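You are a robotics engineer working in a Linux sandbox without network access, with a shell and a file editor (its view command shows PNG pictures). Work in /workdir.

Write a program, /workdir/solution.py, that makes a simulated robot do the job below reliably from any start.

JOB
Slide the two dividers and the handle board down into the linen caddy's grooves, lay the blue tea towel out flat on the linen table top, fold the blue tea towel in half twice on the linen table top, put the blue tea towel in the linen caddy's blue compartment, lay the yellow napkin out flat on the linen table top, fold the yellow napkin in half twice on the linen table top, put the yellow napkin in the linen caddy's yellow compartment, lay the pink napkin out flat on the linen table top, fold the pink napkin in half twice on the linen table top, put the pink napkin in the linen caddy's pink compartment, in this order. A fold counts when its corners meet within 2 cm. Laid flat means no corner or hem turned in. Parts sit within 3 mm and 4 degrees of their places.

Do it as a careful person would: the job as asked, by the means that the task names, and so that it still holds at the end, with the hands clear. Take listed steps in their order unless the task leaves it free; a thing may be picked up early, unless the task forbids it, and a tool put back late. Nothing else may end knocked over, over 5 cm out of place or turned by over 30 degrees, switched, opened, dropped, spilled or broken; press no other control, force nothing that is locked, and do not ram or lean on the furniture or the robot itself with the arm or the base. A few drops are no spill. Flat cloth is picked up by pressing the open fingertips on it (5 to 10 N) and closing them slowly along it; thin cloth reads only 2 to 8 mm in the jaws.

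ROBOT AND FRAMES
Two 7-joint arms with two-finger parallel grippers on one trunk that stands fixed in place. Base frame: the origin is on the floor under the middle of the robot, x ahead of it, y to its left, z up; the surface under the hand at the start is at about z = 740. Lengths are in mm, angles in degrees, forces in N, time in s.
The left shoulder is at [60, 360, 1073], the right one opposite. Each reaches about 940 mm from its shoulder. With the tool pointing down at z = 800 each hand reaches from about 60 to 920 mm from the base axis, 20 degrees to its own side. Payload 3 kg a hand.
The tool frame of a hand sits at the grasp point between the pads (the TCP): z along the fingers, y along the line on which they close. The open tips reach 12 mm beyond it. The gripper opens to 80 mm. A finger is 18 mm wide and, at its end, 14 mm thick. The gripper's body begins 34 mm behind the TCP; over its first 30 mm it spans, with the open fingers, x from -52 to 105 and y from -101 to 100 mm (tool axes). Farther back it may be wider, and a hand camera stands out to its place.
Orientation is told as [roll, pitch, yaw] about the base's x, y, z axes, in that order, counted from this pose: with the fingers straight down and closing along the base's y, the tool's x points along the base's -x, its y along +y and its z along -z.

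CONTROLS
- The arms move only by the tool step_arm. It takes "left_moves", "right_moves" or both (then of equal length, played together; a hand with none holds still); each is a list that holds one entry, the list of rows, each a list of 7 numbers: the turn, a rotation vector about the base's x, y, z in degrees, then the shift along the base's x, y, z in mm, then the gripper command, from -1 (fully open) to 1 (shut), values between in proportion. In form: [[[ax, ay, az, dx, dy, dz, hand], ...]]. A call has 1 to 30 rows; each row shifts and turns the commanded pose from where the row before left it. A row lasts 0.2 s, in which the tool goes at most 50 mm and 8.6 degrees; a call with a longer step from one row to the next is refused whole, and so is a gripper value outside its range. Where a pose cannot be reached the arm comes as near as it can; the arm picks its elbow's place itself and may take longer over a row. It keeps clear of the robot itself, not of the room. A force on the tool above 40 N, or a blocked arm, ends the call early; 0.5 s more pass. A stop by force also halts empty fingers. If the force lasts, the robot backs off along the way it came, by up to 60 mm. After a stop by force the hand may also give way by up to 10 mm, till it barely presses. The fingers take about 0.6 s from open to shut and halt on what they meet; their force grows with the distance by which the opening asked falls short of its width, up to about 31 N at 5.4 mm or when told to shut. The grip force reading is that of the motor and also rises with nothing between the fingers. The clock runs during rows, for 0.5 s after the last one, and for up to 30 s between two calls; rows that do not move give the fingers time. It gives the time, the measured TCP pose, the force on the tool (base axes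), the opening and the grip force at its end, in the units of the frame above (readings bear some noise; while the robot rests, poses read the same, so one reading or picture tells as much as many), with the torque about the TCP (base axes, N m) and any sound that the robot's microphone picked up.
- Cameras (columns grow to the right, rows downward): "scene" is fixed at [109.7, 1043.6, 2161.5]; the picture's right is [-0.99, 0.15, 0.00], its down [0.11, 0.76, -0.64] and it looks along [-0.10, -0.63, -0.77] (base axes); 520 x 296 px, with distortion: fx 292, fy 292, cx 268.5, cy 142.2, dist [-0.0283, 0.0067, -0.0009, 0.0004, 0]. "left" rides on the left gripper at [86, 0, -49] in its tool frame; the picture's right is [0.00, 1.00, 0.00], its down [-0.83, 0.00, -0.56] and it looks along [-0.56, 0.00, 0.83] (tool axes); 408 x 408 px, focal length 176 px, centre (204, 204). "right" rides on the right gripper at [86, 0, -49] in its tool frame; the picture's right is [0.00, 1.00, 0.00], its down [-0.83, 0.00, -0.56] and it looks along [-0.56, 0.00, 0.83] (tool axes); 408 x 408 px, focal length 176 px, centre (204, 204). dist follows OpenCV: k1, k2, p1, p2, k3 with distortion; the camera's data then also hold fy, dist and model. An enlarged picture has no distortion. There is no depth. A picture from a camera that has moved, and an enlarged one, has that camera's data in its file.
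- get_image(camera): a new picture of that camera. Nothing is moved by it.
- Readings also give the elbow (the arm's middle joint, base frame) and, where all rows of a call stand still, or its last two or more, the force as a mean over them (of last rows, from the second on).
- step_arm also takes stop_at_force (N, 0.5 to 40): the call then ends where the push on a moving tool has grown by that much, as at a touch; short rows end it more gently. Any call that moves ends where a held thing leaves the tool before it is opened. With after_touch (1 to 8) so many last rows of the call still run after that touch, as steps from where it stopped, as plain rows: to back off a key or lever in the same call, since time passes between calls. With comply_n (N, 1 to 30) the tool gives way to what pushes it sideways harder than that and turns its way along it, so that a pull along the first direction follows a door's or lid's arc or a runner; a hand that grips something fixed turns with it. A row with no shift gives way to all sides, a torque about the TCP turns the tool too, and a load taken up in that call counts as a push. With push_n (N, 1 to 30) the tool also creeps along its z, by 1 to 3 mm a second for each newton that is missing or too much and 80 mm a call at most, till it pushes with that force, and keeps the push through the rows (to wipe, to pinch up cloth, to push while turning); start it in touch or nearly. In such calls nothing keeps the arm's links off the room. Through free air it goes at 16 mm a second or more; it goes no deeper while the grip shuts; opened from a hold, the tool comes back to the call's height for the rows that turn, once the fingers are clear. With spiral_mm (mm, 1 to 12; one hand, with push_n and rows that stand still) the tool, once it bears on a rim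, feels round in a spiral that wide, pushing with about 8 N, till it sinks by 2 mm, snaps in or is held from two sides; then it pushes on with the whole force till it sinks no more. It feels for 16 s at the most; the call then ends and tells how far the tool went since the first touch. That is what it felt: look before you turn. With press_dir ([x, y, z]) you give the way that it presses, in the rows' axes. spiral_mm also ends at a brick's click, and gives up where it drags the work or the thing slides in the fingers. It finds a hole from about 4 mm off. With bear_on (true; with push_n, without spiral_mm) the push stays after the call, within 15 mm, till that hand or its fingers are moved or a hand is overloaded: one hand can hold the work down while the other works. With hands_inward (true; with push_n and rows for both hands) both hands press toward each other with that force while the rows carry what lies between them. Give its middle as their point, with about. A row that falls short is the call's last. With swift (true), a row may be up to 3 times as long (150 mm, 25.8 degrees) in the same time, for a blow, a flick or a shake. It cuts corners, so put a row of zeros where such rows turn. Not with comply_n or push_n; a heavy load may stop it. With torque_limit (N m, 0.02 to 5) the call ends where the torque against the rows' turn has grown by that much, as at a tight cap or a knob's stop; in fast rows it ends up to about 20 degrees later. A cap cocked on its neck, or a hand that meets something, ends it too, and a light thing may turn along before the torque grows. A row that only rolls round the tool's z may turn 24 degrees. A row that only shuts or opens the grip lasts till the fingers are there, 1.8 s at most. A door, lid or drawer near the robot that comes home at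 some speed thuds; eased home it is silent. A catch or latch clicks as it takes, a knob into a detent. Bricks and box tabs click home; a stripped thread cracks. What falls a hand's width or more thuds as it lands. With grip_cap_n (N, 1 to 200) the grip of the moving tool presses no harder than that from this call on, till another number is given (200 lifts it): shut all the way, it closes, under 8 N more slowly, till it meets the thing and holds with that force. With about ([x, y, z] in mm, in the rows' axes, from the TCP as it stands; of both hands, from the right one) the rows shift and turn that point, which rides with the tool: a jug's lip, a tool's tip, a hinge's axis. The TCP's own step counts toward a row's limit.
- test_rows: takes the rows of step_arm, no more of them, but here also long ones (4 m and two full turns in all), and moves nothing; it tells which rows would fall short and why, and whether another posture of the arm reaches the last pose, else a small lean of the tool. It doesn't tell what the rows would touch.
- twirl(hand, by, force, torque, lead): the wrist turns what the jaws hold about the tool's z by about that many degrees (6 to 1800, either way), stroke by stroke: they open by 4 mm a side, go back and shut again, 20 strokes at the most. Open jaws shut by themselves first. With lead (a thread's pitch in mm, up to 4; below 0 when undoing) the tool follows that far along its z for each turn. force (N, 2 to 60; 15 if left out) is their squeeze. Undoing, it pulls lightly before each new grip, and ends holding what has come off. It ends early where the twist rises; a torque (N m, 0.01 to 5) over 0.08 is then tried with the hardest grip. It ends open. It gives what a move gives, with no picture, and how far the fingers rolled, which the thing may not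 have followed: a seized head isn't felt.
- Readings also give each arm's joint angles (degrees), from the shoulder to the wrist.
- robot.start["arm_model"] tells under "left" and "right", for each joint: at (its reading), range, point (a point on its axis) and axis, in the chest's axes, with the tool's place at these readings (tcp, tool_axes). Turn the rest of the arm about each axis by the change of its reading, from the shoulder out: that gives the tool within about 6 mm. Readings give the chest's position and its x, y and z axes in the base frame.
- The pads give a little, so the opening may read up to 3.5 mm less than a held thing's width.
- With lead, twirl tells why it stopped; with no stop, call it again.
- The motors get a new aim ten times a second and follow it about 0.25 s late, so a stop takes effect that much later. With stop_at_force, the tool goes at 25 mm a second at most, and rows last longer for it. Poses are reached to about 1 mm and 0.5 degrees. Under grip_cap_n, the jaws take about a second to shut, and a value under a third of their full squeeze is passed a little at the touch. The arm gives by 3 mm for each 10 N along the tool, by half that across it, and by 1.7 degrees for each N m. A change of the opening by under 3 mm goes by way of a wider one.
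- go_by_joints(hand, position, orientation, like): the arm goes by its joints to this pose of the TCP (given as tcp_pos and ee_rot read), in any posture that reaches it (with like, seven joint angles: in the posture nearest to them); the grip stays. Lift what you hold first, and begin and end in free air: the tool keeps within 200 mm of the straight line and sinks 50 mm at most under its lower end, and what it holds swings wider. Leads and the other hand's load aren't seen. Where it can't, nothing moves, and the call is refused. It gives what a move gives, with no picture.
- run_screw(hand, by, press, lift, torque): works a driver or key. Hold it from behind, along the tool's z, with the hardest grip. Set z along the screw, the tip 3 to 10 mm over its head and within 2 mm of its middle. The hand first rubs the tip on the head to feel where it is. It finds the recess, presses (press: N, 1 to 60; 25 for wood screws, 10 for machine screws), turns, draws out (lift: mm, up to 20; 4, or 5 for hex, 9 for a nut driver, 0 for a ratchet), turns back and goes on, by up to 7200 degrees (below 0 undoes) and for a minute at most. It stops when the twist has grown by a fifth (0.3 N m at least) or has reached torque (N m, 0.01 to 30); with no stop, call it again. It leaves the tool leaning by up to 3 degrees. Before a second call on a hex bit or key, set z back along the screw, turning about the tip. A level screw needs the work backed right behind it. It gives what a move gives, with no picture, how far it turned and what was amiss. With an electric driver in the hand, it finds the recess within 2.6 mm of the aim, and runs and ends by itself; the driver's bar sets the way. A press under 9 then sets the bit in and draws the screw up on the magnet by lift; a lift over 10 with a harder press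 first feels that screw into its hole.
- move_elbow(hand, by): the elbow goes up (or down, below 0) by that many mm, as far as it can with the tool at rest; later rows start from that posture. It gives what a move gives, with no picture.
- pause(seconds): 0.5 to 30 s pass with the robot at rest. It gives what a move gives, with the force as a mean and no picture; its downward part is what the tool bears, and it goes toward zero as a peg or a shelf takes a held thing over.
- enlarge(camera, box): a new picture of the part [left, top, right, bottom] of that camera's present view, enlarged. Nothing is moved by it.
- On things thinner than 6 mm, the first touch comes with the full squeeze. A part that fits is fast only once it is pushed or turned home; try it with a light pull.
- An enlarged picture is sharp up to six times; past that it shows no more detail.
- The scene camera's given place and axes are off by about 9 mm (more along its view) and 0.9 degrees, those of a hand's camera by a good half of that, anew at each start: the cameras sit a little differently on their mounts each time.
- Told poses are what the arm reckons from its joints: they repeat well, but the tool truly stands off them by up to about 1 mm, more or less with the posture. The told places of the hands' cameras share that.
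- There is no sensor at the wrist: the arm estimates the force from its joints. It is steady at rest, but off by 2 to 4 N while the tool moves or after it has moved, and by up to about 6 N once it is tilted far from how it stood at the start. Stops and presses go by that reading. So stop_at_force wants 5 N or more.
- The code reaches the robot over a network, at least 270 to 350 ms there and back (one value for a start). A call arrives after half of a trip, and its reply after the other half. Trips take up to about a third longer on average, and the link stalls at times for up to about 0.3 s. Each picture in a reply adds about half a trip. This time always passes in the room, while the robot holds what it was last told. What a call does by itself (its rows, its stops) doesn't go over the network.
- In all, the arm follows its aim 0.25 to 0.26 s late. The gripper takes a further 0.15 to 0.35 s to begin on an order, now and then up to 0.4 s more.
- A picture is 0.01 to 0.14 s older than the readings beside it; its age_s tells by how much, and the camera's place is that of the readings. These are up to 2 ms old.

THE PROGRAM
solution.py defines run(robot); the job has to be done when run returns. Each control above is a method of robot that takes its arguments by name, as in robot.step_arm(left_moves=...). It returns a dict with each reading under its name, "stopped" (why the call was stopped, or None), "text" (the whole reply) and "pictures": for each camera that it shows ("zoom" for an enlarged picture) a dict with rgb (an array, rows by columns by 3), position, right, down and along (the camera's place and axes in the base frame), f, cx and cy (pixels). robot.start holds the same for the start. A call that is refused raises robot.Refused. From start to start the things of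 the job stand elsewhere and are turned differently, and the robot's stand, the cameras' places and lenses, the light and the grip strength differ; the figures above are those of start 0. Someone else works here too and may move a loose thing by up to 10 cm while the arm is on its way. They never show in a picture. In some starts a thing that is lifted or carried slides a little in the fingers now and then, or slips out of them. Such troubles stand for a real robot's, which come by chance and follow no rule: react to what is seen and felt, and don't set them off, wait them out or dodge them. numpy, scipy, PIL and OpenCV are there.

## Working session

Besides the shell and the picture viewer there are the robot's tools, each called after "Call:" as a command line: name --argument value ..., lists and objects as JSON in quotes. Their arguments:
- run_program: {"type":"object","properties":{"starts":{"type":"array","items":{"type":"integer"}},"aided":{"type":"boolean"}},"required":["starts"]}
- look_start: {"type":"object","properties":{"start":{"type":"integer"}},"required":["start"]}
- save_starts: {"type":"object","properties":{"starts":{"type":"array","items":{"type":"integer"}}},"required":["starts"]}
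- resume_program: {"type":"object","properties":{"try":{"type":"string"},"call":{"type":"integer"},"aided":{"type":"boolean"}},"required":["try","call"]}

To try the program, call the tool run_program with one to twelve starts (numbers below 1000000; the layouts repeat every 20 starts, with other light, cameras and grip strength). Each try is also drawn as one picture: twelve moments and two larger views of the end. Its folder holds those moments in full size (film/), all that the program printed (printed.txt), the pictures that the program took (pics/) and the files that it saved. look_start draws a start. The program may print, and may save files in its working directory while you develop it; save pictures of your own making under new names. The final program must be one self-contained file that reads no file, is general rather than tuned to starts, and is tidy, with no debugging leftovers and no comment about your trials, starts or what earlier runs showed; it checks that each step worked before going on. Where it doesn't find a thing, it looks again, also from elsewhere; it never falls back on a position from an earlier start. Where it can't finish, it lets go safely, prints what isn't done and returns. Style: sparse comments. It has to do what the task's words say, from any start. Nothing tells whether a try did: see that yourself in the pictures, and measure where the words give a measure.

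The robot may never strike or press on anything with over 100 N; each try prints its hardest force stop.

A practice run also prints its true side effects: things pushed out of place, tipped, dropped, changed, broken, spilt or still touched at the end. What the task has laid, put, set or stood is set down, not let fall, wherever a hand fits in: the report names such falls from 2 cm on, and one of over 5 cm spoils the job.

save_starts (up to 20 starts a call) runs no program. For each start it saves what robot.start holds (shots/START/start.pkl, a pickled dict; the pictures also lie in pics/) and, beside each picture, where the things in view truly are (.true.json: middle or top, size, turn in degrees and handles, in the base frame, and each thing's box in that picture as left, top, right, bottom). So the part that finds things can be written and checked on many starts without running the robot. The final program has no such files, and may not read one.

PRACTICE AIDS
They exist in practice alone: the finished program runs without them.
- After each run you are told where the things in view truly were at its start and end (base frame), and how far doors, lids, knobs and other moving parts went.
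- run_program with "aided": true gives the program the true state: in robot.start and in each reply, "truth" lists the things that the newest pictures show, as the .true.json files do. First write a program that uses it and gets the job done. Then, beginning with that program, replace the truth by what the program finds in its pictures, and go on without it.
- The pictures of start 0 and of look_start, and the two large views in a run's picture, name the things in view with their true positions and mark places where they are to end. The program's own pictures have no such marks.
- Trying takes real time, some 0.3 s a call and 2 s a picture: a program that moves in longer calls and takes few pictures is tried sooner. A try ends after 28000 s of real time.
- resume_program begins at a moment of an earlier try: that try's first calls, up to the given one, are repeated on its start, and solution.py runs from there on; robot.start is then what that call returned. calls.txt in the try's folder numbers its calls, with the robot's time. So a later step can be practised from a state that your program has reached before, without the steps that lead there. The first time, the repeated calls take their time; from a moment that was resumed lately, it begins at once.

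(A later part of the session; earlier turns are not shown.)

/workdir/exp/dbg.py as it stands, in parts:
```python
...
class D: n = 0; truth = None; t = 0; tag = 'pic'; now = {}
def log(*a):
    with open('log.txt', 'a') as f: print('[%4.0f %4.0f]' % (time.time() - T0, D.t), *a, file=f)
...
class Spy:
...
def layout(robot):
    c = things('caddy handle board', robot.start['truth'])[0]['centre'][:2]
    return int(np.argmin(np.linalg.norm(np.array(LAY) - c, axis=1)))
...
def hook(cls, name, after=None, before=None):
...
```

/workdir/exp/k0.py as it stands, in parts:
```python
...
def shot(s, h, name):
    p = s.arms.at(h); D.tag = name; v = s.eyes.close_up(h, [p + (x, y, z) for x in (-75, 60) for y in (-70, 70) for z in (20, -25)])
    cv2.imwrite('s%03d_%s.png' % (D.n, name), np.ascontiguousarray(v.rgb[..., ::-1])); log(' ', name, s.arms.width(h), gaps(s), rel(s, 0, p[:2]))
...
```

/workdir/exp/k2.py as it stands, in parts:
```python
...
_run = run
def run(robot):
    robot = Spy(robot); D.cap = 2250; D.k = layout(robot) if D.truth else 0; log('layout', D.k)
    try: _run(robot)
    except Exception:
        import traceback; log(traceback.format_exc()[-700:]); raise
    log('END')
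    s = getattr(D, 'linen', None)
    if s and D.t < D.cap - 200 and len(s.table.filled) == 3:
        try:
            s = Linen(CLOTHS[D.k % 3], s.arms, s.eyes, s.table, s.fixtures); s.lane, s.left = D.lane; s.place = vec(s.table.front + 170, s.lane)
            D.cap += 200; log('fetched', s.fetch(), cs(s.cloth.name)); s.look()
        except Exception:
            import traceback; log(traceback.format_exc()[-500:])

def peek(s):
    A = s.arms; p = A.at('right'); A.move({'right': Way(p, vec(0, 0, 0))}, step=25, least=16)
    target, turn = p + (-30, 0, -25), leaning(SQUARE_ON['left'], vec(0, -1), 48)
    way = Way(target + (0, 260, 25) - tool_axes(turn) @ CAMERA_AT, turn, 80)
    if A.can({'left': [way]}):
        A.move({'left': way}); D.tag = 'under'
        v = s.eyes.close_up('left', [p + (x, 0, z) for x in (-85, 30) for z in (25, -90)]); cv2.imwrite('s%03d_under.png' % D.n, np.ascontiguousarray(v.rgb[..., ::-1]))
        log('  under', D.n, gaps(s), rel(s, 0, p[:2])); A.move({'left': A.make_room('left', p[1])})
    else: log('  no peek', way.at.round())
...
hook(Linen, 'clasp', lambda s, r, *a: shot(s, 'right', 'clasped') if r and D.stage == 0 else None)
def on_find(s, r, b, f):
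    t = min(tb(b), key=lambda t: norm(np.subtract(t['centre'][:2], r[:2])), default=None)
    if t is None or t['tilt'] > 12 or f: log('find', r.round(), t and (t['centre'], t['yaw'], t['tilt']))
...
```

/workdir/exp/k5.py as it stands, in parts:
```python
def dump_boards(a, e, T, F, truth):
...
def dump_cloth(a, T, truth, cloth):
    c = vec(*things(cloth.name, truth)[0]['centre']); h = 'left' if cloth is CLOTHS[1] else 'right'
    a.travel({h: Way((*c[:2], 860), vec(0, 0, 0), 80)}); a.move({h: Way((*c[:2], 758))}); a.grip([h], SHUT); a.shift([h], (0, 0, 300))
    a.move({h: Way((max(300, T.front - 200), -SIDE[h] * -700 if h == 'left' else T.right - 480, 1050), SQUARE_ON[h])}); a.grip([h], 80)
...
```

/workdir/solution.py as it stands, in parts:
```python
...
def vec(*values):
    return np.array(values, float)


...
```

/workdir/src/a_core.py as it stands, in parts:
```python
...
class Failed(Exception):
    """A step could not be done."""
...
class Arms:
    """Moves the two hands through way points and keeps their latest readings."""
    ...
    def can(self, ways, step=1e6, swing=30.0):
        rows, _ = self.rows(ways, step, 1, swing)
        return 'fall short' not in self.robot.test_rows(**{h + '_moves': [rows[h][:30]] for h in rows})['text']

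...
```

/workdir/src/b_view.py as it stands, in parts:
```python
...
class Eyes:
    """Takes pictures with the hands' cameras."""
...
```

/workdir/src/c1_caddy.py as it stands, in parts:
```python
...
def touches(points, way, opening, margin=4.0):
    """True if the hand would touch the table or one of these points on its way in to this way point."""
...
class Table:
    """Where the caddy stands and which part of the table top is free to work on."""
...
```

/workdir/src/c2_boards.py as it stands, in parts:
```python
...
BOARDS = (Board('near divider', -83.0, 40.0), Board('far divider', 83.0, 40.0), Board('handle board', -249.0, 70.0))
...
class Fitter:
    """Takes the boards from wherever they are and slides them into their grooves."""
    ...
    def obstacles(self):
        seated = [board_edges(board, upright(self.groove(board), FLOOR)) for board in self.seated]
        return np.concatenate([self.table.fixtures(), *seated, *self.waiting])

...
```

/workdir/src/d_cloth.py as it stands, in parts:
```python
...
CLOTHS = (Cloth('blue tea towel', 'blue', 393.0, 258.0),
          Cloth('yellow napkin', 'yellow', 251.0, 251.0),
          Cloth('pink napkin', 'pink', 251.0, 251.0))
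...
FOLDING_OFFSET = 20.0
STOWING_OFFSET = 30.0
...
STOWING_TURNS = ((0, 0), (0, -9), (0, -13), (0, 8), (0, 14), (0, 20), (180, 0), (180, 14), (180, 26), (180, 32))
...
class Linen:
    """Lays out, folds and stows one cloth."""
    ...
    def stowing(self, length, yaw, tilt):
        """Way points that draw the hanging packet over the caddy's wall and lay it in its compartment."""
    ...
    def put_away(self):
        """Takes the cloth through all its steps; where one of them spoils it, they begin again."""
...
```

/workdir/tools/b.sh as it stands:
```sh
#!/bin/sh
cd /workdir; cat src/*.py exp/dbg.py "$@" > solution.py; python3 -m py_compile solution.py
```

```bash
cd /workdir; python3 - <<'E'
k5=open('exp/k5.py').read(); k2=open('exp/k2.py').read()
head=k5[:k5.index('def run(robot)')]
peek=k2[k2.index('def peek(s)'):k2.index('def on_find')].replace("for x in (-85, 30) for z in (25, -90)","for x in (-70, 120) for z in (25, -190)").replace("p + (-30, 0, -25)","p + (20, 0, -50)")
open('exp/k7.py','w').write(head+peek+'''
PLAN = {9: (1, 22, 32), 10: (2, 22, 32), 1: (1, 14, 22), 15: (1, 30, 42), 4: (2, 14, 22), 13: (0, 0, 32), 11: (2, 30, 42), 5: (1, 22, 32), 0: (0, 0, 42), 2: (0, 0, 22), 16: (2, 22, 32), 19: (1, 30, 42)}
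def late(s, *a):
    if D.t > 505: raise Failed('too long')
hook(Linen, 'best_grasp', None, late); hook(Linen, 'trail', None, late); hook(Linen, 'turn_out', None, late)
hook(Linen, 'far_hem', lambda s, r, w: shot(s, 'right', 'arc'))
class Done(Exception): pass
def done(*a): raise Done()
hook(Linen, 'fetch', None, done)
def run(robot):
    global FOLDING_OFFSET, STOWING_OFFSET
    robot = Spy(robot); D.cap = 700; k = layout(robot); which, FOLDING_OFFSET, STOWING_OFFSET = PLAN[k]; log('layout', k, PLAN[k]); truth = robot.start['truth']
    a = Arms(robot); e = Eyes(robot, a)
    try:
        T = Table(a, e); F = Fitter(a, e, T); dump_boards(a, e, T, F, truth); F.seated = list(BOARDS); F.waiting = []
        for c in CLOTHS[:which]: dump_cloth(a, T, truth, c)
        Linen(CLOTHS[which], a, e, T, F.obstacles).put_away()
    except Done: log('done')
    except Failed as f: log('FAILED', f)
    except Exception:
        import traceback; log(traceback.format_exc()[-700:])
    try:
        for c in CLOTHS:
            s = Linen(c, a, e, T, F.obstacles); w = 196 if c is CLOTHS[0] else 126; stowing = _stowing
            log('ROUTES', c.colour, next((t for t in STOWING_TURNS if not touches(F.obstacles(), stowing(s, w, *t)[-1], 26) and a.can({'right': stowing(s, w, *t)})), None))
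    except Exception:
        import traceback; log(traceback.format_exc()[-700:])
    log('END')
''')
open('exp/k7a.py','w').write('_stowing = Linen.stowing\n')
E
sed -n 222,262p src/c2_boards.py; grep -n "def hold_at" -A10 src/c2_boards.py; grep -n "class Table" -A75 src/c1_caddy.py; tools/b.sh exp/k7a.py exp/k0.py exp/k7.py; git log --oneline 2>/dev/null | head -3; ls runs | grep -c . ; grep -l "dump_boards(" exp/*.py
```

```text
        if self.table.holder is None:
            self.note_holder(board, pose)
        others = [(board, p) for p in standing if board is BOARDS[0] and abs((p - pose)[:2] @ along(p[3] + 90)) > 18]
        if board is not BOARDS[-1]:
            others += [(BOARDS[-1], p) for p in self.beside_caddy(BOARDS[-1], views)]
        self.waiting = [board_edges(*other) for other in others]
        return pose

    def note_holder(self, board, pose):
        """The holder lies under a board that has not been touched yet."""
        facing = wrap(pose[3] + 90, 0, 180)
        self.table.holder = vec(*(pose[:2] + along(facing) * SLOT * (1 - BOARDS.index(board))), facing)

    def obstacles(self):
        seated = [board_edges(board, upright(self.groove(board), FLOOR)) for board in self.seated]
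        return np.concatenate([self.table.fixtures(), *seated, *self.waiting])

    def groove(self, board):
        return vec(*placed(self.table.caddy, (board.groove, 0)), self.table.caddy[2] + 90)

    def bench(self):
        return vec(max(self.table.front + 145, 404), self.table.right + 120, 0)

    def holds(self, hand, least=2, most=12):
        return least < self.arms.width(hand) < most

    def reaches(self, hand, stops):
        """Clears the other hand away if this one can go through these way points."""
        other = OTHER[hand]
        aside = self.arms.make_room(other, SIDE[other] * max(SIDE[other] * stop.at[1] for stop in stops))
        if not self.arms.can({hand: stops, other: [aside] * len(stops)}):
            return False
        self.arms.move({other: aside})
        return True

    def hold_at(self, hand, place, foot, height, lean=0.0, offset=OFF_CENTRE):
        """The way point at which this hand holds an upright board at this height over its foot."""
        turn = closing_along(hand, place[2] + 90)
        outboard = tool_axes(turn)[:, 0]
        turn = leaning(turn, along(wrap(place[2] + 90, 0, 180)), lean)
        return Way(vec(*place[:2], foot) + outboard * offset - tool_axes(turn)[:, 2] * height, turn)
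257:    def hold_at(self, hand, place, foot, height, lean=0.0, offset=OFF_CENTRE):
258-        """The way point at which this hand holds an upright board at this height over its foot."""
259-        turn = closing_along(hand, place[2] + 90)
260-        outboard = tool_axes(turn)[:, 0]
261-        turn = leaning(turn, along(wrap(place[2] + 90, 0, 180)), lean)
262-        return Way(vec(*place[:2], foot) + outboard * offset - tool_axes(turn)[:, 2] * height, turn)
263-
264-    def at_groove(self, board, hand, height):
265-        return [self.hold_at(hand, self.groove(board) - (8, 0, 0), foot, height) for foot in (CARRY, FLOOR)]
266-
267-    def choose_hold(self, board, place):
75:class Table:
76-    """Where the caddy stands and which part of the table top is free to work on."""
77-
78-    def __init__(self, arms, eyes):
79-        self.arms, self.eyes = arms, eyes
80-        self.filled, self.holder = [], None
81-        self.caddy = self.find_caddy()
82-        views = self.calibrate()
83-        self.front = self.front_edge(views['right'][::2])
84-        self.back = self.front + 321
85-        for hand in HANDS:
86-            plan = Plan(views[hand][0], (self.front + 10, self.right + 15), (self.back, self.right + 300), TABLE, 2)
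87-            eyes.wood[hand] = commonest(chroma(plan.rgb)[plan.seen])
88-
89-    @property
90-    def right(self):
91-        return placed(self.caddy, SQUARE * CADDY)[:, 1].max()
92-
93-    def fixtures(self):
94-        """Points along the top edges of the caddy and on the leaflet's sloping face behind the work place."""
95-        rim = strung(*raised(placed(self.caddy, SQUARE[[0, 1, 2, 3, 0]] * CADDY), RIM))
96-        handle = strung(*raised(placed(self.caddy, [(CADDY[0] - 8, -100), (CADDY[0] - 8, 100)]), RIM + 30))
97-        leaflet = [strung(*((self.front + 491 + 0.3 * up, self.right + y, TABLE + up) for y in (90, 560)))
98-                   for up in range(60, 280, 20)]
99-        return np.concatenate([rim, handle, *leaflet])
100-
101-    def find_caddy(self):
102-        pose = spot_caddy(View(self.arms.robot.start['pictures']['right']))
103-        for camera in ((420, -380, 1180), (600, -300, 1180), (350, -150, 1180)):
104-            if pose is None:
105-                self.eyes.go('right', camera, vec(0, 15, 0))
106-                pose = spot_caddy(self.eyes.whole('right'))
107-        if pose is None:
108-            raise Failed('the caddy is not to be seen')
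109-        return pose
110-
111-    def calibrate(self):
112-        """Measures the caddy's pose and both cameras' mounts from several sides; gives the views."""
113-        x, y, _ = self.caddy
114-        stations = {'right': [((x - 200, y + 50, 1050), (0, 18, 0)), ((x - 80, y - 70, 990), (0, 14, 90)),
115-                              ((x, y - 20, 1040), (0, 10, 160))],
116-                    'left': [((x - 240, max(y + 210, -170), 1080), (0, 0, -55)),
117-                             ((x - 80, max(y + 250, -110), 1100), (0, 0, -115))]}
118-        views = {hand: [] for hand in HANDS}
119-        for hand, poses in stations.items():
120-            for camera, turn in poses:
121-                self.eyes.go(hand, camera, vec(*turn))
122-                views[hand].append(self.eyes.whole(hand))
123-        levels = {view: patch_levels(view) for hand in HANDS for view in views[hand]}
124-
125-        def scene(values):
126-            items = []
127-            for hand, mount in zip(HANDS, values[3:].reshape(2, 6)):
128-                for view in views[hand]:
129-                    view.correct(mount)
130-                    items += patches(view, levels[view], values[:3])
131-            return items
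132-
133-        found, agreeing = fit_outlines(np.r_[self.caddy, np.zeros(12)], np.r_[30, 30, 10, MOUNT_DOUBT, MOUNT_DOUBT],
134-                                       scene, (24, 12, 5, 3))
135-        if agreeing < 400:
136-            raise Failed('the caddy could not be measured')
137-        self.caddy = found[:3]
138-        self.eyes.mount = dict(zip(HANDS, found[3:].reshape(2, 6)))
139-        return views
140-
141-    def front_edge(self, views):
142-        """The table's near edge: where it cuts off the dark stand of the robot in every view."""
143-        end = placed(self.caddy, SQUARE * CADDY)[:, 0].min()
144-        steps = []
145-        for view in views:
146-            plan = Plan(view, (end - 150, self.caddy[1] - 100), (end - 4, self.caddy[1] + 280), TABLE)
147-            light = plan.rgb[..., 0] / (plan.rgb[-10:, :, 0].mean() + 1)
148-            both = plan.seen[6:] & plan.seen[:-6]
149-            steps.append(((light[6:] - light[:-6]) * both).mean(1))
150-        return plan.low[0] + 7 + int(np.argmax(np.min(steps, 0)))
217
exp/k3.py
exp/k5.py
exp/k7.py
```

```bash
cd /workdir; grep -n "^IN_HOLDER" src/*.py; python3 - <<'E'
import importlib.util, numpy as np, types
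spec=importlib.util.spec_from_file_location('s','solution.py'); S=importlib.util.module_from_spec(spec); spec.loader.exec_module(S)
T=S.Table.__new__(S.Table); T.caddy=S.vec(650,-400,3); T.front=353; T.holder=S.vec(790,-50,0)
F=S.Fitter.__new__(S.Fitter); F.table=T; F.seated=list(S.BOARDS); F.waiting=[]
for d in (0,22,32,42):
    S.STOWING_OFFSET=d
    for c in S.CLOTHS:
        L=S.Linen(c,None,None,T,F.obstacles); w=196 if c is S.CLOTHS[0] else 126
        print(d,c.colour,[t for t in S.STOWING_TURNS if not S.touches(F.obstacles(),S._stowing(L,w,*t)[-1],26)])
E
```

```text
src/c2_boards.py:8:IN_HOLDER = TABLE + 5
0 blue [(0, 0), (0, -9), (0, -13), (0, 8), (0, 14), (180, 0), (180, 14)]
0 yellow [(0, -9), (0, -13), (180, 0), (180, 14)]
0 pink [(0, 0), (0, -9), (0, -13), (0, 8), (0, 14), (0, 20), (180, 14), (180, 26), (180, 32)]
22 blue [(0, 0), (0, -9), (0, -13), (0, 8), (0, 14), (180, 0), (180, 14)]
22 yellow [(0, -9), (0, -13), (180, 0), (180, 26), (180, 32)]
22 pink [(0, 0), (0, -9), (0, -13), (0, 8), (0, 20), (180, 26), (180, 32)]
32 blue [(0, 0), (0, -9), (0, -13), (0, 8), (0, 14), (180, 0), (180, 14)]
32 yellow [(0, -9), (0, -13), (180, 0), (180, 14), (180, 26), (180, 32)]
32 pink [(0, 0), (0, -9), (0, -13), (0, 8), (0, 14), (0, 20), (180, 14), (180, 26), (180, 32)]
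42 blue [(0, 0), (0, -9), (0, -13), (0, 8), (0, 14), (180, 0), (180, 14)]
42 yellow [(0, -9), (0, -13), (180, 0), (180, 26), (180, 32)]
42 pink [(0, 0), (0, -9), (0, -13), (0, 8), (0, 20), (180, 26), (180, 32)]
```

Call:
run_program --starts '[309,310,301,315,304,313,311,305,300,302,316,319]' --aided true

```text
start 309: the program ran to its end; ended at 530 s after 242 calls; force stops 0; side effects: ln end on the floor; ln divider0 on the floor; ln divider1 on the floor; picture: runs/072_start309/film.png
truly, at the start (base frame, mm): caddy handle board middle [671.0, 31.0, 780.0], turned -88.0 degrees; white divider middle [595.0, 29.0, 765.0], turned -88.0 degrees; white divider middle [633.0, 30.0, 765.0], turned -88.0 degrees; blue tea towel middle [450.0, 156.0, 756.0], its own corners [[415.0, 211.0, 741.0], [332.0, 119.0, 741.0], [528.0, 114.0, 741.0], [472.0, 283.0, 741.0]], 41% lying open; linen table top top [574.0, 139.0, 740.0], turned -90.0 degrees; linen caddy's blue compartment top [526.0, -245.0, 748.0], turned -90.0 degrees; yellow napkin middle [358.0, 530.0, 757.0], its own corners [[260.0, 586.0, 741.0], [297.0, 460.0, 741.0], [402.0, 467.0, 741.0], [465.0, 592.0, 746.0]], 32% lying open; linen caddy's yellow compartment top [360.0, -245.0, 748.0], turned -90.0 degrees; pink napkin middle [623.0, 498.0, 756.0], its own corners [[675.0, 605.0, 753.0], [643.0, 554.0, 741.0], [635.0, 372.0, 741.0], [568.0, 532.0, 741.0]], 29% lying open; linen caddy's pink compartment top [692.0, -245.0, 748.0], turned -90.0 degrees; linen caddy middle [526.0, -245.0, 779.0], turned -90.0 degrees; slotted holder middle [633.0, 30.0, 748.0], turned -88.0 degrees; caddy leaflet middle [818.0, 200.0, 873.0], turned -90.0 degrees
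truly, at the end (base frame, mm): caddy handle board middle [336.0, -566.0, 8.0], turned -88.0 degrees; white divider middle [417.0, -553.0, 3.0], turned -91.0 degrees; white divider middle [365.0, -562.0, 3.0], turned -91.0 degrees; blue tea towel middle [563.0, 149.0, 750.0], its own corners [[546.0, 57.0, 744.0], [718.0, 152.0, 743.0], [687.0, 129.0, 741.0], [555.0, 75.0, 741.0]], 31% lying open; linen table top top [574.0, 139.0, 740.0], turned -90.0 degrees; linen caddy's blue compartment top [526.0, -245.0, 748.0], turned -90.0 degrees; yellow napkin middle [396.0, 79.0, 745.0], its own corners [[530.0, 187.0, 762.0], [504.0, -50.0, 741.0], [259.0, -33.0, 741.0], [288.0, 210.0, 741.0]], 92% lying open; linen caddy's yellow compartment top [360.0, -245.0, 748.0], turned -90.0 degrees; pink napkin middle [623.0, 498.0, 756.0], its own corners [[675.0, 605.0, 753.0], [643.0, 554.0, 741.0], [635.0, 372.0, 741.0], [568.0, 532.0, 741.0]], 29% lying open; linen caddy's pink compartment top [692.0, -245.0, 748.0], turned -90.0 degrees; linen caddy middle [526.0, -245.0, 779.0], turned -90.0 degrees

start 310: the program ran to its end; ended at 582 s after 251 calls; force stops 1, the hardest at 40 N; side effects: ln divider0 on the floor; ln divider1 on the floor; ln towel on the floor; picture: runs/072_start310/film.png
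truly, at the start (base frame, mm): caddy handle board middle [865.0, -122.0, 780.0], turned -88.0 degrees; white divider middle [789.0, -124.0, 765.0], turned -88.0 degrees; white divider middle [827.0, -123.0, 765.0], turned -88.0 degrees; blue tea towel middle [650.0, 7.0, 756.0], its own corners [[615.0, 61.0, 741.0], [532.0, -31.0, 741.0], [728.0, -35.0, 741.0], [672.0, 133.0, 741.0]], 41% lying open; linen table top top [774.0, -11.0, 740.0], turned -90.0 degrees; linen caddy's blue compartment top [726.0, -395.0, 748.0], turned -90.0 degrees; yellow napkin middle [543.0, 402.0, 755.0], its own corners [[449.0, 478.0, 742.0], [440.0, 372.0, 741.0], [555.0, 316.0, 741.0], [667.0, 415.0, 746.0]], 36% lying open; linen caddy's yellow compartment top [560.0, -395.0, 748.0], turned -90.0 degrees; pink napkin middle [783.0, 343.0, 756.0], its own corners [[772.0, 457.0, 742.0], [792.0, 372.0, 741.0], [817.0, 223.0, 741.0], [707.0, 372.0, 741.0]], 36% lying open; linen caddy's pink compartment top [892.0, -395.0, 748.0], turned -90.0 degrees; linen caddy middle [726.0, -395.0, 779.0], turned -90.0 degrees; slotted holder middle [827.0, -123.0, 748.0], turned -88.0 degrees
truly, at the end (base frame, mm): caddy handle board middle [876.0, -123.0, 780.0], turned -89.0 degrees; white divider middle [357.0, -702.0, 3.0], turned -89.0 degrees; white divider middle [394.0, -711.0, 20.0], turned -89.0 degrees; blue tea towel middle [296.0, -733.0, 17.0], its own corners [[275.0, -790.0, 5.0], [311.0, -860.0, 1.0], [357.0, -699.0, 7.0], [238.0, -576.0, 1.0]], 34% lying open; linen table top top [774.0, -11.0, 740.0], turned -90.0 degrees; linen caddy's blue compartment top [726.0, -395.0, 748.0], turned -90.0 degrees; yellow napkin middle [563.0, 471.0, 761.0], its own corners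 [[545.0, 475.0, 741.0], [580.0, 547.0, 741.0], [502.0, 448.0, 745.0], [528.0, 475.0, 740.0]], 23% lying open; linen caddy's yellow compartment top [560.0, -395.0, 748.0], turned -90.0 degrees; pink napkin middle [887.0, -395.0, 751.0], its own corners [[828.0, -336.0, 755.0], [832.0, -337.0, 749.0], [825.0, -337.0, 753.0], [825.0, -335.0, 755.0]], 27% lying open; linen caddy's pink compartment top [892.0, -395.0, 748.0], turned -90.0 degrees; linen caddy middle [726.0, -395.0, 779.0], turned -90.0 degrees; slotted holder middle [833.0, -122.0, 748.0], turned -89.0 degrees

start 301: the program ran to its end; ended at 431 s after 187 calls; force stops 0; side effects: ln end on the floor; ln divider0 on the floor; ln divider1 on the floor; ln towel on the floor; picture: runs/072_start301/film.png
truly, at the start (base frame, mm): caddy handle board middle [721.0, -40.0, 780.0], turned -78.0 degrees; white divider middle [646.0, -56.0, 765.0], turned -78.0 degrees; white divider middle [684.0, -48.0, 765.0], turned -78.0 degrees; blue tea towel middle [499.0, 57.0, 756.0], its own corners [[465.0, 111.0, 741.0], [382.0, 19.0, 741.0], [577.0, 15.0, 741.0], [522.0, 183.0, 741.0]], 40% lying open; linen table top top [624.0, 39.0, 740.0], turned -90.0 degrees; linen caddy's blue compartment top [576.0, -345.0, 748.0], turned -90.0 degrees; yellow napkin middle [414.0, 425.0, 755.0], its own corners [[342.0, 514.0, 741.0], [320.0, 363.0, 741.0], [446.0, 358.0, 744.0], [522.0, 471.0, 743.0]], 36% lying open; linen caddy's yellow compartment top [410.0, -345.0, 748.0], turned -90.0 degrees; pink napkin middle [687.0, 335.0, 755.0], its own corners [[675.0, 449.0, 741.0], [702.0, 384.0, 741.0], [739.0, 240.0, 741.0], [637.0, 362.0, 741.0]], 31% lying open; linen caddy's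 pink compartment top [742.0, -345.0, 748.0], turned -90.0 degrees; linen caddy middle [576.0, -345.0, 779.0], turned -90.0 degrees; slotted holder middle [684.0, -48.0, 748.0], turned -78.0 degrees
truly, at the end (base frame, mm): caddy handle board middle [414.0, -662.0, 10.0], turned -94.0 degrees; white divider middle [428.0, -651.0, 3.0], turned -91.0 degrees; white divider middle [657.0, -649.0, 3.0], turned -89.0 degrees; blue tea towel middle [304.0, -681.0, 11.0], its own corners [[174.0, -781.0, 1.0], [368.0, -800.0, 2.0], [371.0, -703.0, 1.0], [244.0, -586.0, 1.0]], 37% lying open; linen table top top [624.0, 39.0, 740.0], turned -90.0 degrees; linen caddy's blue compartment top [576.0, -345.0, 748.0], turned -90.0 degrees; yellow napkin middle [405.0, -345.0, 751.0], its own corners [[357.0, -274.0, 752.0], [367.0, -276.0, 749.0], [367.0, -278.0, 750.0], [352.0, -274.0, 752.0]], 27% lying open; linen caddy's yellow compartment top [410.0, -345.0, 748.0], turned -90.0 degrees; pink napkin middle [687.0, 335.0, 755.0], its own corners [[675.0, 449.0, 741.0], [702.0, 384.0, 741.0], [739.0, 240.0, 741.0], [637.0, 362.0, 741.0]], 31% lying open; linen caddy's pink compartment top [742.0, -345.0, 748.0], turned -90.0 degrees; linen caddy middle [576.0, -345.0, 779.0], turned -90.0 degrees

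start 315: the program ran to its end; ended at 617 s after 279 calls; force stops 0; side effects: ln end on the floor; ln divider0 on the floor; ln divider1 on the floor; ln towel on the floor; picture: runs/072_start315/film.png
truly, at the start (base frame, mm): caddy handle board middle [720.0, -61.0, 780.0], turned -102.0 degrees; white divider middle [645.0, -46.0, 765.0], turned -102.0 degrees; white divider middle [683.0, -53.0, 765.0], turned -102.0 degrees; blue tea towel middle [500.0, 6.0, 756.0], its own corners [[465.0, 61.0, 741.0], [382.0, -31.0, 741.0], [578.0, -36.0, 741.0], [522.0, 133.0, 741.0]], 41% lying open; linen table top top [624.0, -11.0, 740.0], turned -90.0 degrees; linen caddy's blue compartment top [576.0, -395.0, 748.0], turned -90.0 degrees; yellow napkin middle [412.0, 362.0, 758.0], its own corners [[324.0, 441.0, 748.0], [313.0, 318.0, 741.0], [448.0, 287.0, 743.0], [525.0, 413.0, 742.0]], 33% lying open; pink napkin middle [631.0, 362.0, 754.0], its own corners [[636.0, 485.0, 741.0], [650.0, 412.0, 741.0], [630.0, 211.0, 744.0], [554.0, 392.0, 741.0]], 41% lying open; linen caddy's pink compartment top [742.0, -395.0, 748.0], turned -90.0 degrees; linen caddy middle [576.0, -395.0, 779.0], turned -90.0 degrees; slotted holder middle [683.0, -53.0, 748.0], turned -102.0 degrees; caddy leaflet middle [868.0, 50.0, 873.0], turned -90.0 degrees
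truly, at the end (base frame, mm): caddy handle board middle [427.0, -701.0, 9.0], turned -118.0 degrees; white divider middle [365.0, -709.0, 3.0], turned -89.0 degrees; white divider middle [417.0, -699.0, 3.0], turned -88.0 degrees; blue tea towel middle [306.0, -746.0, 15.0], its own corners [[283.0, -797.0, 1.0], [348.0, -879.0, 1.0], [376.0, -709.0, 10.0], [257.0, -625.0, 1.0]], 31% lying open; linen caddy's blue compartment top [576.0, -395.0, 748.0], turned -90.0 degrees; yellow napkin middle [392.0, -398.0, 751.0], its own corners [[355.0, -325.0, 754.0], [353.0, -323.0, 749.0], [354.0, -325.0, 750.0], [353.0, -326.0, 754.0]], 26% lying open; linen caddy's yellow compartment top [410.0, -395.0, 748.0], turned -90.0 degrees; pink napkin middle [631.0, 362.0, 754.0], its own corners [[636.0, 485.0, 741.0], [650.0, 412.0, 741.0], [630.0, 211.0, 744.0], [554.0, 392.0, 741.0]], 41% lying open; linen caddy's pink compartment top [742.0, -395.0, 748.0], turned -90.0 degrees; linen caddy middle [576.0, -395.0, 779.0], turned -90.0 degrees

start 304: the program ran to its end; ended at 510 s after 231 calls; force stops 0; side effects: ln end on the floor; ln divider0 on the floor; ln divider1 on the floor; ln towel on the floor; picture: runs/072_start304/film.png
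truly, at the start (base frame, mm): caddy handle board middle [771.0, -183.0, 780.0], turned -86.0 degrees; white divider middle [695.0, -188.0, 765.0], turned -86.0 degrees; white divider middle [733.0, -186.0, 765.0], turned -86.0 degrees; blue tea towel middle [550.0, -93.0, 756.0], its own corners [[515.0, -39.0, 741.0], [432.0, -131.0, 741.0], [628.0, -135.0, 741.0], [572.0, 33.0, 741.0]], 41% lying open; linen table top top [674.0, -111.0, 740.0], turned -90.0 degrees; linen caddy's blue compartment top [626.0, -495.0, 748.0], turned -90.0 degrees; yellow napkin middle [477.0, 221.0, 757.0], its own corners [[418.0, 308.0, 741.0], [379.0, 180.0, 741.0], [504.0, 148.0, 741.0], [598.0, 246.0, 741.0]], 31% lying open; linen caddy's yellow compartment top [460.0, -495.0, 748.0], turned -90.0 degrees; pink napkin middle [741.0, 259.0, 757.0], its own corners [[762.0, 385.0, 769.0], [744.0, 314.0, 741.0], [786.0, 149.0, 741.0], [654.0, 245.0, 741.0]], 32% lying open; linen caddy's pink compartment top [792.0, -495.0, 748.0], turned -90.0 degrees; slotted holder middle [733.0, -186.0, 748.0], turned -86.0 degrees; linen caddy middle [626.0, -495.0, 779.0], turned -90.0 degrees; caddy leaflet middle [919.0, -52.0, 873.0], turned -91.0 degrees
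truly, at the end (base frame, mm): caddy handle board middle [474.0, -757.0, 7.0], turned -69.0 degrees; white divider middle [375.0, -793.0, 3.0], turned -82.0 degrees; white divider middle [448.0, -854.0, 3.0], turned -80.0 degrees; blue tea towel middle [190.0, -878.0, 20.0], its own corners [[130.0, -878.0, 1.0], [148.0, -924.0, 1.0], [187.0, -803.0, 1.0], [191.0, -796.0, 2.0]], 24% lying open; linen table top top [674.0, -111.0, 740.0], turned -90.0 degrees; linen caddy's blue compartment top [626.0, -495.0, 748.0], turned -90.0 degrees; yellow napkin middle [293.0, 707.0, 759.0], its own corners [[368.0, 721.0, 741.0], [255.0, 811.0, 741.0], [258.0, 704.0, 741.0], [333.0, 614.0, 741.0]], 30% lying open; linen caddy's yellow compartment top [460.0, -495.0, 748.0], turned -90.0 degrees; pink napkin middle [785.0, -492.0, 751.0], its own corners [[727.0, -431.0, 756.0], [734.0, -429.0, 749.0], [729.0, -431.0, 749.0], [725.0, -432.0, 755.0]], 26% lying open; linen caddy's pink compartment top [792.0, -495.0, 748.0], turned -90.0 degrees; linen caddy middle [626.0, -495.0, 779.0], turned -90.0 degrees; slotted holder middle [732.0, -184.0, 748.0], turned -86.0 degrees

start 313: the program ran to its end; ended at 558 s after 243 calls; force stops 1, the hardest at 40 N; side effects: ln divider0 on the floor; ln divider1 on the floor; picture: runs/072_start313/film.png
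truly, at the start (base frame, mm): caddy handle board middle [785.0, 75.0, 780.0], turned -89.0 degrees; white divider middle [709.0, 74.0, 765.0], turned -89.0 degrees; white divider middle [747.0, 74.0, 765.0], turned -89.0 degrees; blue tea towel middle [550.0, 157.0, 756.0], its own corners [[515.0, 211.0, 741.0], [432.0, 119.0, 741.0], [628.0, 115.0, 741.0], [572.0, 283.0, 741.0]], 41% lying open; linen table top top [674.0, 139.0, 740.0], turned -90.0 degrees; linen caddy's blue compartment top [626.0, -245.0, 748.0], turned -90.0 degrees; yellow napkin middle [474.0, 441.0, 760.0], its own corners [[391.0, 515.0, 744.0], [397.0, 393.0, 741.0], [482.0, 357.0, 741.0], [597.0, 485.0, 743.0]], 33% lying open; linen caddy's yellow compartment top [460.0, -245.0, 748.0], turned -90.0 degrees; pink napkin middle [726.0, 469.0, 753.0], its own corners [[732.0, 581.0, 741.0], [745.0, 519.0, 741.0], [721.0, 311.0, 741.0], [661.0, 522.0, 741.0]], 43% lying open; linen caddy's pink compartment top [792.0, -245.0, 748.0], turned -90.0 degrees; linen caddy middle [626.0, -245.0, 779.0], turned -90.0 degrees; slotted holder middle [747.0, 74.0, 748.0], turned -89.0 degrees
truly, at the end (base frame, mm): caddy handle board middle [796.0, 75.0, 780.0], turned -90.0 degrees; white divider middle [425.0, -551.0, 3.0], turned -88.0 degrees; white divider middle [425.0, -528.0, 9.0], turned -117.0 degrees; blue tea towel middle [614.0, -245.0, 752.0], its own corners [[560.0, -145.0, 755.0], [562.0, -146.0, 757.0], [562.0, -149.0, 750.0], [563.0, -146.0, 752.0]], 26% lying open; linen table top top [674.0, 139.0, 740.0], turned -90.0 degrees; linen caddy's blue compartment top [626.0, -245.0, 748.0], turned -90.0 degrees; yellow napkin middle [474.0, 441.0, 760.0], its own corners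 [[391.0, 515.0, 744.0], [397.0, 393.0, 741.0], [482.0, 357.0, 741.0], [597.0, 485.0, 743.0]], 33% lying open; linen caddy's yellow compartment top [460.0, -245.0, 748.0], turned -90.0 degrees; pink napkin middle [726.0, 469.0, 753.0], its own corners [[732.0, 581.0, 741.0], [745.0, 519.0, 741.0], [721.0, 311.0, 741.0], [661.0, 522.0, 741.0]], 43% lying open; linen caddy's pink compartment top [792.0, -245.0, 748.0], turned -90.0 degrees; linen caddy middle [626.0, -245.0, 779.0], turned -90.0 degrees; slotted holder middle [753.0, 73.0, 748.0], turned -90.0 degrees

start 311: the program ran to its end; ended at 544 s after 225 calls; force stops 0; side effects: ln end on the floor; ln divider0 on the floor; ln divider1 on the floor; ln towel on the floor; picture: runs/072_start311/film.png
truly, at the start (base frame, mm): caddy handle board middle [824.0, -168.0, 780.0], turned -83.0 degrees; white divider middle [748.0, -177.0, 765.0], turned -83.0 degrees; white divider middle [786.0, -172.0, 765.0], turned -83.0 degrees; blue tea towel middle [600.0, -44.0, 756.0], its own corners [[565.0, 11.0, 741.0], [482.0, -81.0, 741.0], [678.0, -86.0, 741.0], [622.0, 83.0, 741.0]], 41% lying open; linen table top top [724.0, -61.0, 740.0], turned -90.0 degrees; linen caddy's blue compartment top [676.0, -445.0, 748.0], turned -90.0 degrees; yellow napkin middle [511.0, 347.0, 758.0], its own corners [[436.0, 432.0, 747.0], [405.0, 340.0, 741.0], [504.0, 261.0, 741.0], [631.0, 394.0, 745.0]], 38% lying open; linen caddy's yellow compartment top [510.0, -445.0, 748.0], turned -90.0 degrees; pink napkin middle [791.0, 322.0, 755.0], its own corners [[774.0, 420.0, 741.0], [798.0, 353.0, 741.0], [842.0, 283.0, 746.0], [744.0, 318.0, 741.0]], 27% lying open; linen caddy's pink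 compartment top [842.0, -445.0, 748.0], turned -90.0 degrees; linen caddy middle [676.0, -445.0, 779.0], turned -90.0 degrees; caddy leaflet middle [969.0, -19.0, 873.0], turned -91.0 degrees; slotted holder middle [786.0, -172.0, 748.0], turned -83.0 degrees
truly, at the end (base frame, mm): caddy handle board middle [359.0, -751.0, 10.0], turned -77.0 degrees; white divider middle [377.0, -749.0, 3.0], turned -87.0 degrees; white divider middle [416.0, -781.0, 6.0], turned -89.0 degrees; blue tea towel middle [219.0, -778.0, 15.0], its own corners [[268.0, -826.0, 31.0], [269.0, -903.0, 1.0], [203.0, -707.0, 1.0], [186.0, -685.0, 1.0]], 31% lying open; linen table top top [724.0, -61.0, 740.0], turned -90.0 degrees; linen caddy's blue compartment top [676.0, -445.0, 748.0], turned -90.0 degrees; yellow napkin middle [355.0, 725.0, 757.0], its own corners [[417.0, 709.0, 741.0], [327.0, 701.0, 745.0], [358.0, 730.0, 740.0], [416.0, 644.0, 742.0]], 28% lying open; linen caddy's yellow compartment top [510.0, -445.0, 748.0], turned -90.0 degrees; pink napkin middle [553.0, 20.0, 741.0], its own corners [[425.0, -106.0, 741.0], [446.0, 130.0, 761.0], [681.0, 145.0, 741.0], [680.0, -105.0, 741.0]], 99% lying open; linen caddy's pink compartment top [842.0, -445.0, 748.0], turned -90.0 degrees

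start 305: the program ran to its end; ended at 484 s after 218 calls; force stops 0; side effects: ln divider0 on the floor; ln divider1 on the floor; ln towel on the floor; picture: runs/072_start305/film.png
truly, at the start (base frame, mm): caddy handle board middle [824.0, -4.0, 780.0], turned -82.0 degrees; white divider middle [749.0, -14.0, 765.0], turned -82.0 degrees; white divider middle [786.0, -9.0, 765.0], turned -82.0 degrees; blue tea towel middle [600.0, 107.0, 756.0], its own corners [[565.0, 161.0, 741.0], [482.0, 69.0, 741.0], [678.0, 65.0, 741.0], [622.0, 233.0, 741.0]], 41% lying open; linen table top top [724.0, 89.0, 740.0], turned -90.0 degrees; linen caddy's blue compartment top [676.0, -295.0, 748.0], turned -90.0 degrees; yellow napkin middle [511.0, 472.0, 757.0], its own corners [[441.0, 556.0, 744.0], [425.0, 431.0, 741.0], [553.0, 402.0, 741.0], [628.0, 495.0, 741.0]], 29% lying open; linen caddy's yellow compartment top [510.0, -295.0, 748.0], turned -90.0 degrees; pink napkin middle [764.0, 453.0, 756.0], its own corners [[762.0, 580.0, 741.0], [782.0, 491.0, 741.0], [805.0, 321.0, 741.0], [705.0, 458.0, 744.0]], 39% lying open; linen caddy's pink compartment top [842.0, -295.0, 748.0], turned -90.0 degrees; linen caddy middle [676.0, -295.0, 779.0], turned -90.0 degrees; slotted holder middle [786.0, -9.0, 748.0], turned -82.0 degrees
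truly, at the end (base frame, mm): caddy handle board middle [824.0, -5.0, 780.0], turned -82.0 degrees; white divider middle [364.0, -604.0, 3.0], turned -91.0 degrees; white divider middle [398.0, -598.0, 20.0], turned -90.0 degrees; blue tea towel middle [262.0, -617.0, 16.0], its own corners [[183.0, -631.0, 1.0], [307.0, -749.0, 1.0], [293.0, -525.0, 1.0], [220.0, -602.0, 1.0]], 29% lying open; linen table top top [724.0, 89.0, 740.0], turned -90.0 degrees; linen caddy's blue compartment top [676.0, -295.0, 748.0], turned -90.0 degrees; yellow napkin middle [499.0, -293.0, 751.0], its own corners [[450.0, -226.0, 749.0], [450.0, -225.0, 750.0], [450.0, -221.0, 752.0], [455.0, -225.0, 753.0]], 27% lying open; linen caddy's yellow compartment top [510.0, -295.0, 748.0], turned -90.0 degrees; pink napkin middle [764.0, 453.0, 756.0], its own corners [[762.0, 580.0, 741.0], [782.0, 491.0, 741.0], [805.0, 321.0, 741.0], [705.0, 458.0, 744.0]], 39% lying open; linen caddy's pink compartment top [842.0, -295.0, 748.0], turned -90.0 degrees; linen caddy middle [676.0, -295.0, 779.0], turned -90.0 degrees

start 300: the program ran to its end; ended at 508 s after 227 calls; force stops 0; side effects: ln divider0 on the floor; ln divider1 on the floor; picture: runs/072_start300/film.png
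truly, at the start (base frame, mm): caddy handle board middle [809.0, -18.0, 780.0], turned -91.0 degrees; white divider middle [733.0, -17.0, 765.0], turned -91.0 degrees; white divider middle [771.0, -17.0, 765.0], turned -91.0 degrees; blue tea towel middle [599.0, 7.0, 757.0], its own corners [[565.0, 61.0, 741.0], [482.0, -31.0, 741.0], [678.0, -35.0, 741.0], [622.0, 133.0, 741.0]], 40% lying open; linen table top top [724.0, -11.0, 740.0], turned -90.0 degrees; linen caddy's blue compartment top [676.0, -395.0, 748.0], turned -90.0 degrees; yellow napkin middle [493.0, 292.0, 757.0], its own corners [[410.0, 374.0, 744.0], [403.0, 260.0, 741.0], [506.0, 206.0, 741.0], [608.0, 329.0, 744.0]], 34% lying open; linen caddy's yellow compartment top [510.0, -395.0, 748.0], turned -90.0 degrees; pink napkin middle [718.0, 392.0, 756.0], its own corners [[726.0, 502.0, 741.0], [744.0, 440.0, 741.0], [769.0, 369.0, 751.0], [646.0, 418.0, 741.0]], 29% lying open; linen caddy's pink compartment top [842.0, -395.0, 748.0], turned -90.0 degrees; linen caddy middle [676.0, -395.0, 779.0], turned -90.0 degrees; slotted holder middle [771.0, -17.0, 748.0], turned -91.0 degrees
truly, at the end (base frame, mm): caddy handle board middle [835.0, -16.0, 780.0], turned -98.0 degrees; white divider middle [374.0, -698.0, 3.0], turned -90.0 degrees; white divider middle [411.0, -700.0, 6.0], turned -93.0 degrees; blue tea towel middle [683.0, -58.0, 747.0], its own corners [[593.0, -154.0, 741.0], [611.0, -161.0, 741.0], [642.0, -145.0, 741.0], [691.0, -137.0, 741.0]], 31% lying open; linen table top top [724.0, -11.0, 740.0], turned -90.0 degrees; linen caddy's blue compartment top [676.0, -395.0, 748.0], turned -90.0 degrees; yellow napkin middle [494.0, 292.0, 757.0], its own corners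 [[410.0, 374.0, 744.0], [403.0, 261.0, 741.0], [516.0, 200.0, 741.0], [608.0, 329.0, 744.0]], 34% lying open; linen caddy's yellow compartment top [510.0, -395.0, 748.0], turned -90.0 degrees; pink napkin middle [718.0, 392.0, 756.0], its own corners [[726.0, 502.0, 741.0], [744.0, 440.0, 741.0], [769.0, 369.0, 751.0], [646.0, 418.0, 741.0]], 29% lying open; linen caddy's pink compartment top [842.0, -395.0, 748.0], turned -90.0 degrees

start 302: the program ran to its end; ended at 407 s after 185 calls; force stops 0; side effects: ln divider0 on the floor; ln divider1 on the floor; picture: runs/072_start302/film.png
truly, at the start (base frame, mm): caddy handle board middle [761.0, -163.0, 780.0], turned -87.0 degrees; white divider middle [685.0, -167.0, 765.0], turned -87.0 degrees; white divider middle [723.0, -165.0, 765.0], turned -87.0 degrees; blue tea towel middle [550.0, -43.0, 756.0], its own corners [[515.0, 11.0, 741.0], [432.0, -81.0, 741.0], [628.0, -85.0, 741.0], [572.0, 83.0, 741.0]], 40% lying open; linen table top top [674.0, -61.0, 740.0], turned -90.0 degrees; linen caddy's blue compartment top [626.0, -445.0, 748.0], turned -90.0 degrees; yellow napkin middle [472.0, 366.0, 758.0], its own corners [[394.0, 448.0, 756.0], [367.0, 343.0, 741.0], [467.0, 282.0, 742.0], [596.0, 399.0, 744.0]], 34% lying open; linen caddy's yellow compartment top [460.0, -445.0, 748.0], turned -90.0 degrees; pink napkin middle [706.0, 339.0, 756.0], its own corners [[730.0, 448.0, 741.0], [712.0, 367.0, 742.0], [751.0, 246.0, 742.0], [647.0, 366.0, 741.0]], 29% lying open; linen caddy's pink compartment top [792.0, -445.0, 748.0], turned -90.0 degrees; linen caddy middle [626.0, -445.0, 779.0], turned -90.0 degrees; slotted holder middle [723.0, -165.0, 748.0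], turned -87.0 degrees; caddy leaflet middle [927.0, -22.0, 873.0], turned -90.0 degrees
truly, at the end (base frame, mm): caddy handle board middle [774.0, -167.0, 780.0], turned -96.0 degrees; white divider middle [351.0, -749.0, 3.0], turned -85.0 degrees; white divider middle [313.0, -748.0, 6.0], turned -87.0 degrees; blue tea towel middle [620.0, -441.0, 752.0], its own corners [[562.0, -351.0, 749.0], [560.0, -345.0, 750.0], [561.0, -345.0, 752.0], [569.0, -345.0, 754.0]], 26% lying open; linen table top top [674.0, -61.0, 740.0], turned -90.0 degrees; linen caddy's blue compartment top [626.0, -445.0, 748.0], turned -90.0 degrees; yellow napkin middle [472.0, 366.0, 758.0], its own corners [[394.0, 448.0, 756.0], [367.0, 343.0, 741.0], [467.0, 282.0, 742.0], [596.0, 399.0, 744.0]], 34% lying open; linen caddy's yellow compartment top [460.0, -445.0, 748.0], turned -90.0 degrees; pink napkin middle [706.0, 339.0, 756.0], its own corners [[730.0, 448.0, 741.0], [712.0, 367.0, 742.0], [751.0, 246.0, 742.0], [647.0, 366.0, 741.0]], 29% lying open; linen caddy's pink compartment top [792.0, -445.0, 748.0], turned -90.0 degrees; linen caddy middle [626.0, -445.0, 779.0], turned -90.0 degrees; slotted holder middle [732.0, -158.0, 748.0], turned -96.0 degrees

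start 316: the program ran to its end; ended at 354 s after 150 calls; force stops 3, the hardest at 40 N; side effects: ln end on the floor; ln divider0 on the floor; ln divider1 on the floor; ln towel on the floor; ln napkin b on the floor; picture: runs/072_start316/film.png
truly, at the start (base frame, mm): caddy handle board middle [817.0, -20.0, 780.0], turned -99.0 degrees; white divider middle [742.0, -8.0, 765.0], turned -99.0 degrees; white divider middle [780.0, -14.0, 765.0], turned -99.0 degrees; blue tea towel middle [600.0, 56.0, 756.0], its own corners [[565.0, 111.0, 741.0], [482.0, 19.0, 741.0], [678.0, 14.0, 741.0], [622.0, 183.0, 741.0]], 41% lying open; linen table top top [724.0, 39.0, 740.0], turned -90.0 degrees; linen caddy's blue compartment top [676.0, -345.0, 748.0], turned -90.0 degrees; yellow napkin middle [502.0, 427.0, 759.0], its own corners [[408.0, 479.0, 741.0], [412.0, 366.0, 741.0], [520.0, 354.0, 744.0], [556.0, 483.0, 741.0]], 33% lying open; linen caddy's yellow compartment top [510.0, -345.0, 748.0], turned -90.0 degrees; pink napkin middle [763.0, 354.0, 757.0], its own corners [[788.0, 464.0, 741.0], [790.0, 385.0, 741.0], [809.0, 308.0, 746.0], [692.0, 373.0, 741.0]], 29% lying open; linen caddy's pink compartment top [842.0, -345.0, 748.0], turned -90.0 degrees; linen caddy middle [676.0, -345.0, 779.0], turned -90.0 degrees
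truly, at the end (base frame, mm): caddy handle board middle [-356.0, -636.0, 3.0], turned -86.0 degrees; white divider middle [370.0, -656.0, 3.0], turned -89.0 degrees; white divider middle [425.0, -649.0, 3.0], turned -96.0 degrees; blue tea towel middle [288.0, -645.0, 18.0], its own corners [[286.0, -706.0, 1.0], [352.0, -730.0, 7.0], [388.0, -634.0, 7.0], [393.0, -576.0, 5.0]], 21% lying open; linen table top top [724.0, 39.0, 740.0], turned -90.0 degrees; linen caddy's blue compartment top [676.0, -345.0, 748.0], turned -90.0 degrees; yellow napkin middle [684.0, 378.0, 762.0], its own corners [[722.0, 370.0, 750.0], [692.0, 428.0, 741.0], [626.0, 340.0, 741.0], [727.0, 385.0, 744.0]], 25% lying open; linen caddy's yellow compartment top [510.0, -345.0, 748.0], turned -90.0 degrees; pink napkin middle [369.0, 42.0, 10.0], its own corners [[311.0, -119.0, 9.0], [369.0, 44.0, 36.0], [435.0, 109.0, 10.0], [325.0, 73.0, 2.0]], 36% lying open; linen caddy's pink compartment top [842.0, -345.0, 748.0], turned -90.0 degrees; linen caddy middle [676.0, -345.0, 779.0], turned -90.0 degrees

start 319: the program ran to its end; ended at 507 s after 217 calls; force stops 0; side effects: ln end on the floor; ln divider1 on the floor; picture: runs/072_start319/film.png
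truly, at the start (base frame, mm): caddy handle board middle [771.0, -191.0, 780.0], turned -106.0 degrees; white divider middle [697.0, -171.0, 765.0], turned -106.0 degrees; white divider middle [734.0, -181.0, 765.0], turned -106.0 degrees; blue tea towel middle [550.0, -93.0, 756.0], its own corners [[515.0, -39.0, 741.0], [432.0, -131.0, 741.0], [628.0, -135.0, 741.0], [572.0, 33.0, 741.0]], 41% lying open; linen table top top [674.0, -111.0, 740.0], turned -90.0 degrees; linen caddy's blue compartment top [626.0, -495.0, 748.0], turned -90.0 degrees; yellow napkin middle [462.0, 302.0, 759.0], its own corners [[368.0, 382.0, 772.0], [385.0, 246.0, 741.0], [499.0, 230.0, 741.0], [570.0, 355.0, 742.0]], 30% lying open; linen caddy's yellow compartment top [460.0, -495.0, 748.0], turned -90.0 degrees; pink napkin middle [747.0, 252.0, 758.0], its own corners [[738.0, 355.0, 741.0], [764.0, 291.0, 741.0], [784.0, 201.0, 755.0], [701.0, 285.0, 741.0]], 30% lying open; linen caddy's pink compartment top [792.0, -495.0, 748.0], turned -90.0 degrees; slotted holder middle [734.0, -181.0, 748.0], turned -106.0 degrees; linen caddy middle [626.0, -495.0, 779.0], turned -90.0 degrees
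truly, at the end (base frame, mm): caddy handle board middle [446.0, -790.0, 3.0], turned -86.0 degrees; white divider middle [650.0, -216.0, 760.0], turned -110.0 degrees; white divider middle [382.0, -803.0, 3.0], turned -88.0 degrees; blue tea towel middle [479.0, -153.0, 750.0], its own corners [[524.0, -126.0, 741.0], [494.0, -150.0, 741.0], [544.0, -51.0, 741.0], [557.0, -54.0, 741.0]], 25% lying open; linen table top top [674.0, -111.0, 740.0], turned -90.0 degrees; linen caddy's blue compartment top [626.0, -495.0, 748.0], turned -90.0 degrees; yellow napkin middle [596.0, 18.0, 745.0], its own corners [[626.0, -114.0, 753.0], [483.0, -33.0, 755.0], [582.0, 185.0, 741.0], [533.0, 63.0, 741.0]], 58% lying open; linen caddy's yellow compartment top [460.0, -495.0, 748.0], turned -90.0 degrees; pink napkin middle [747.0, 252.0, 758.0], its own corners [[738.0, 355.0, 741.0], [764.0, 291.0, 741.0], [784.0, 201.0, 755.0], [701.0, 285.0, 741.0]], 30% lying open; linen caddy's pink compartment top [792.0, -495.0, 748.0], turned -90.0 degrees
```

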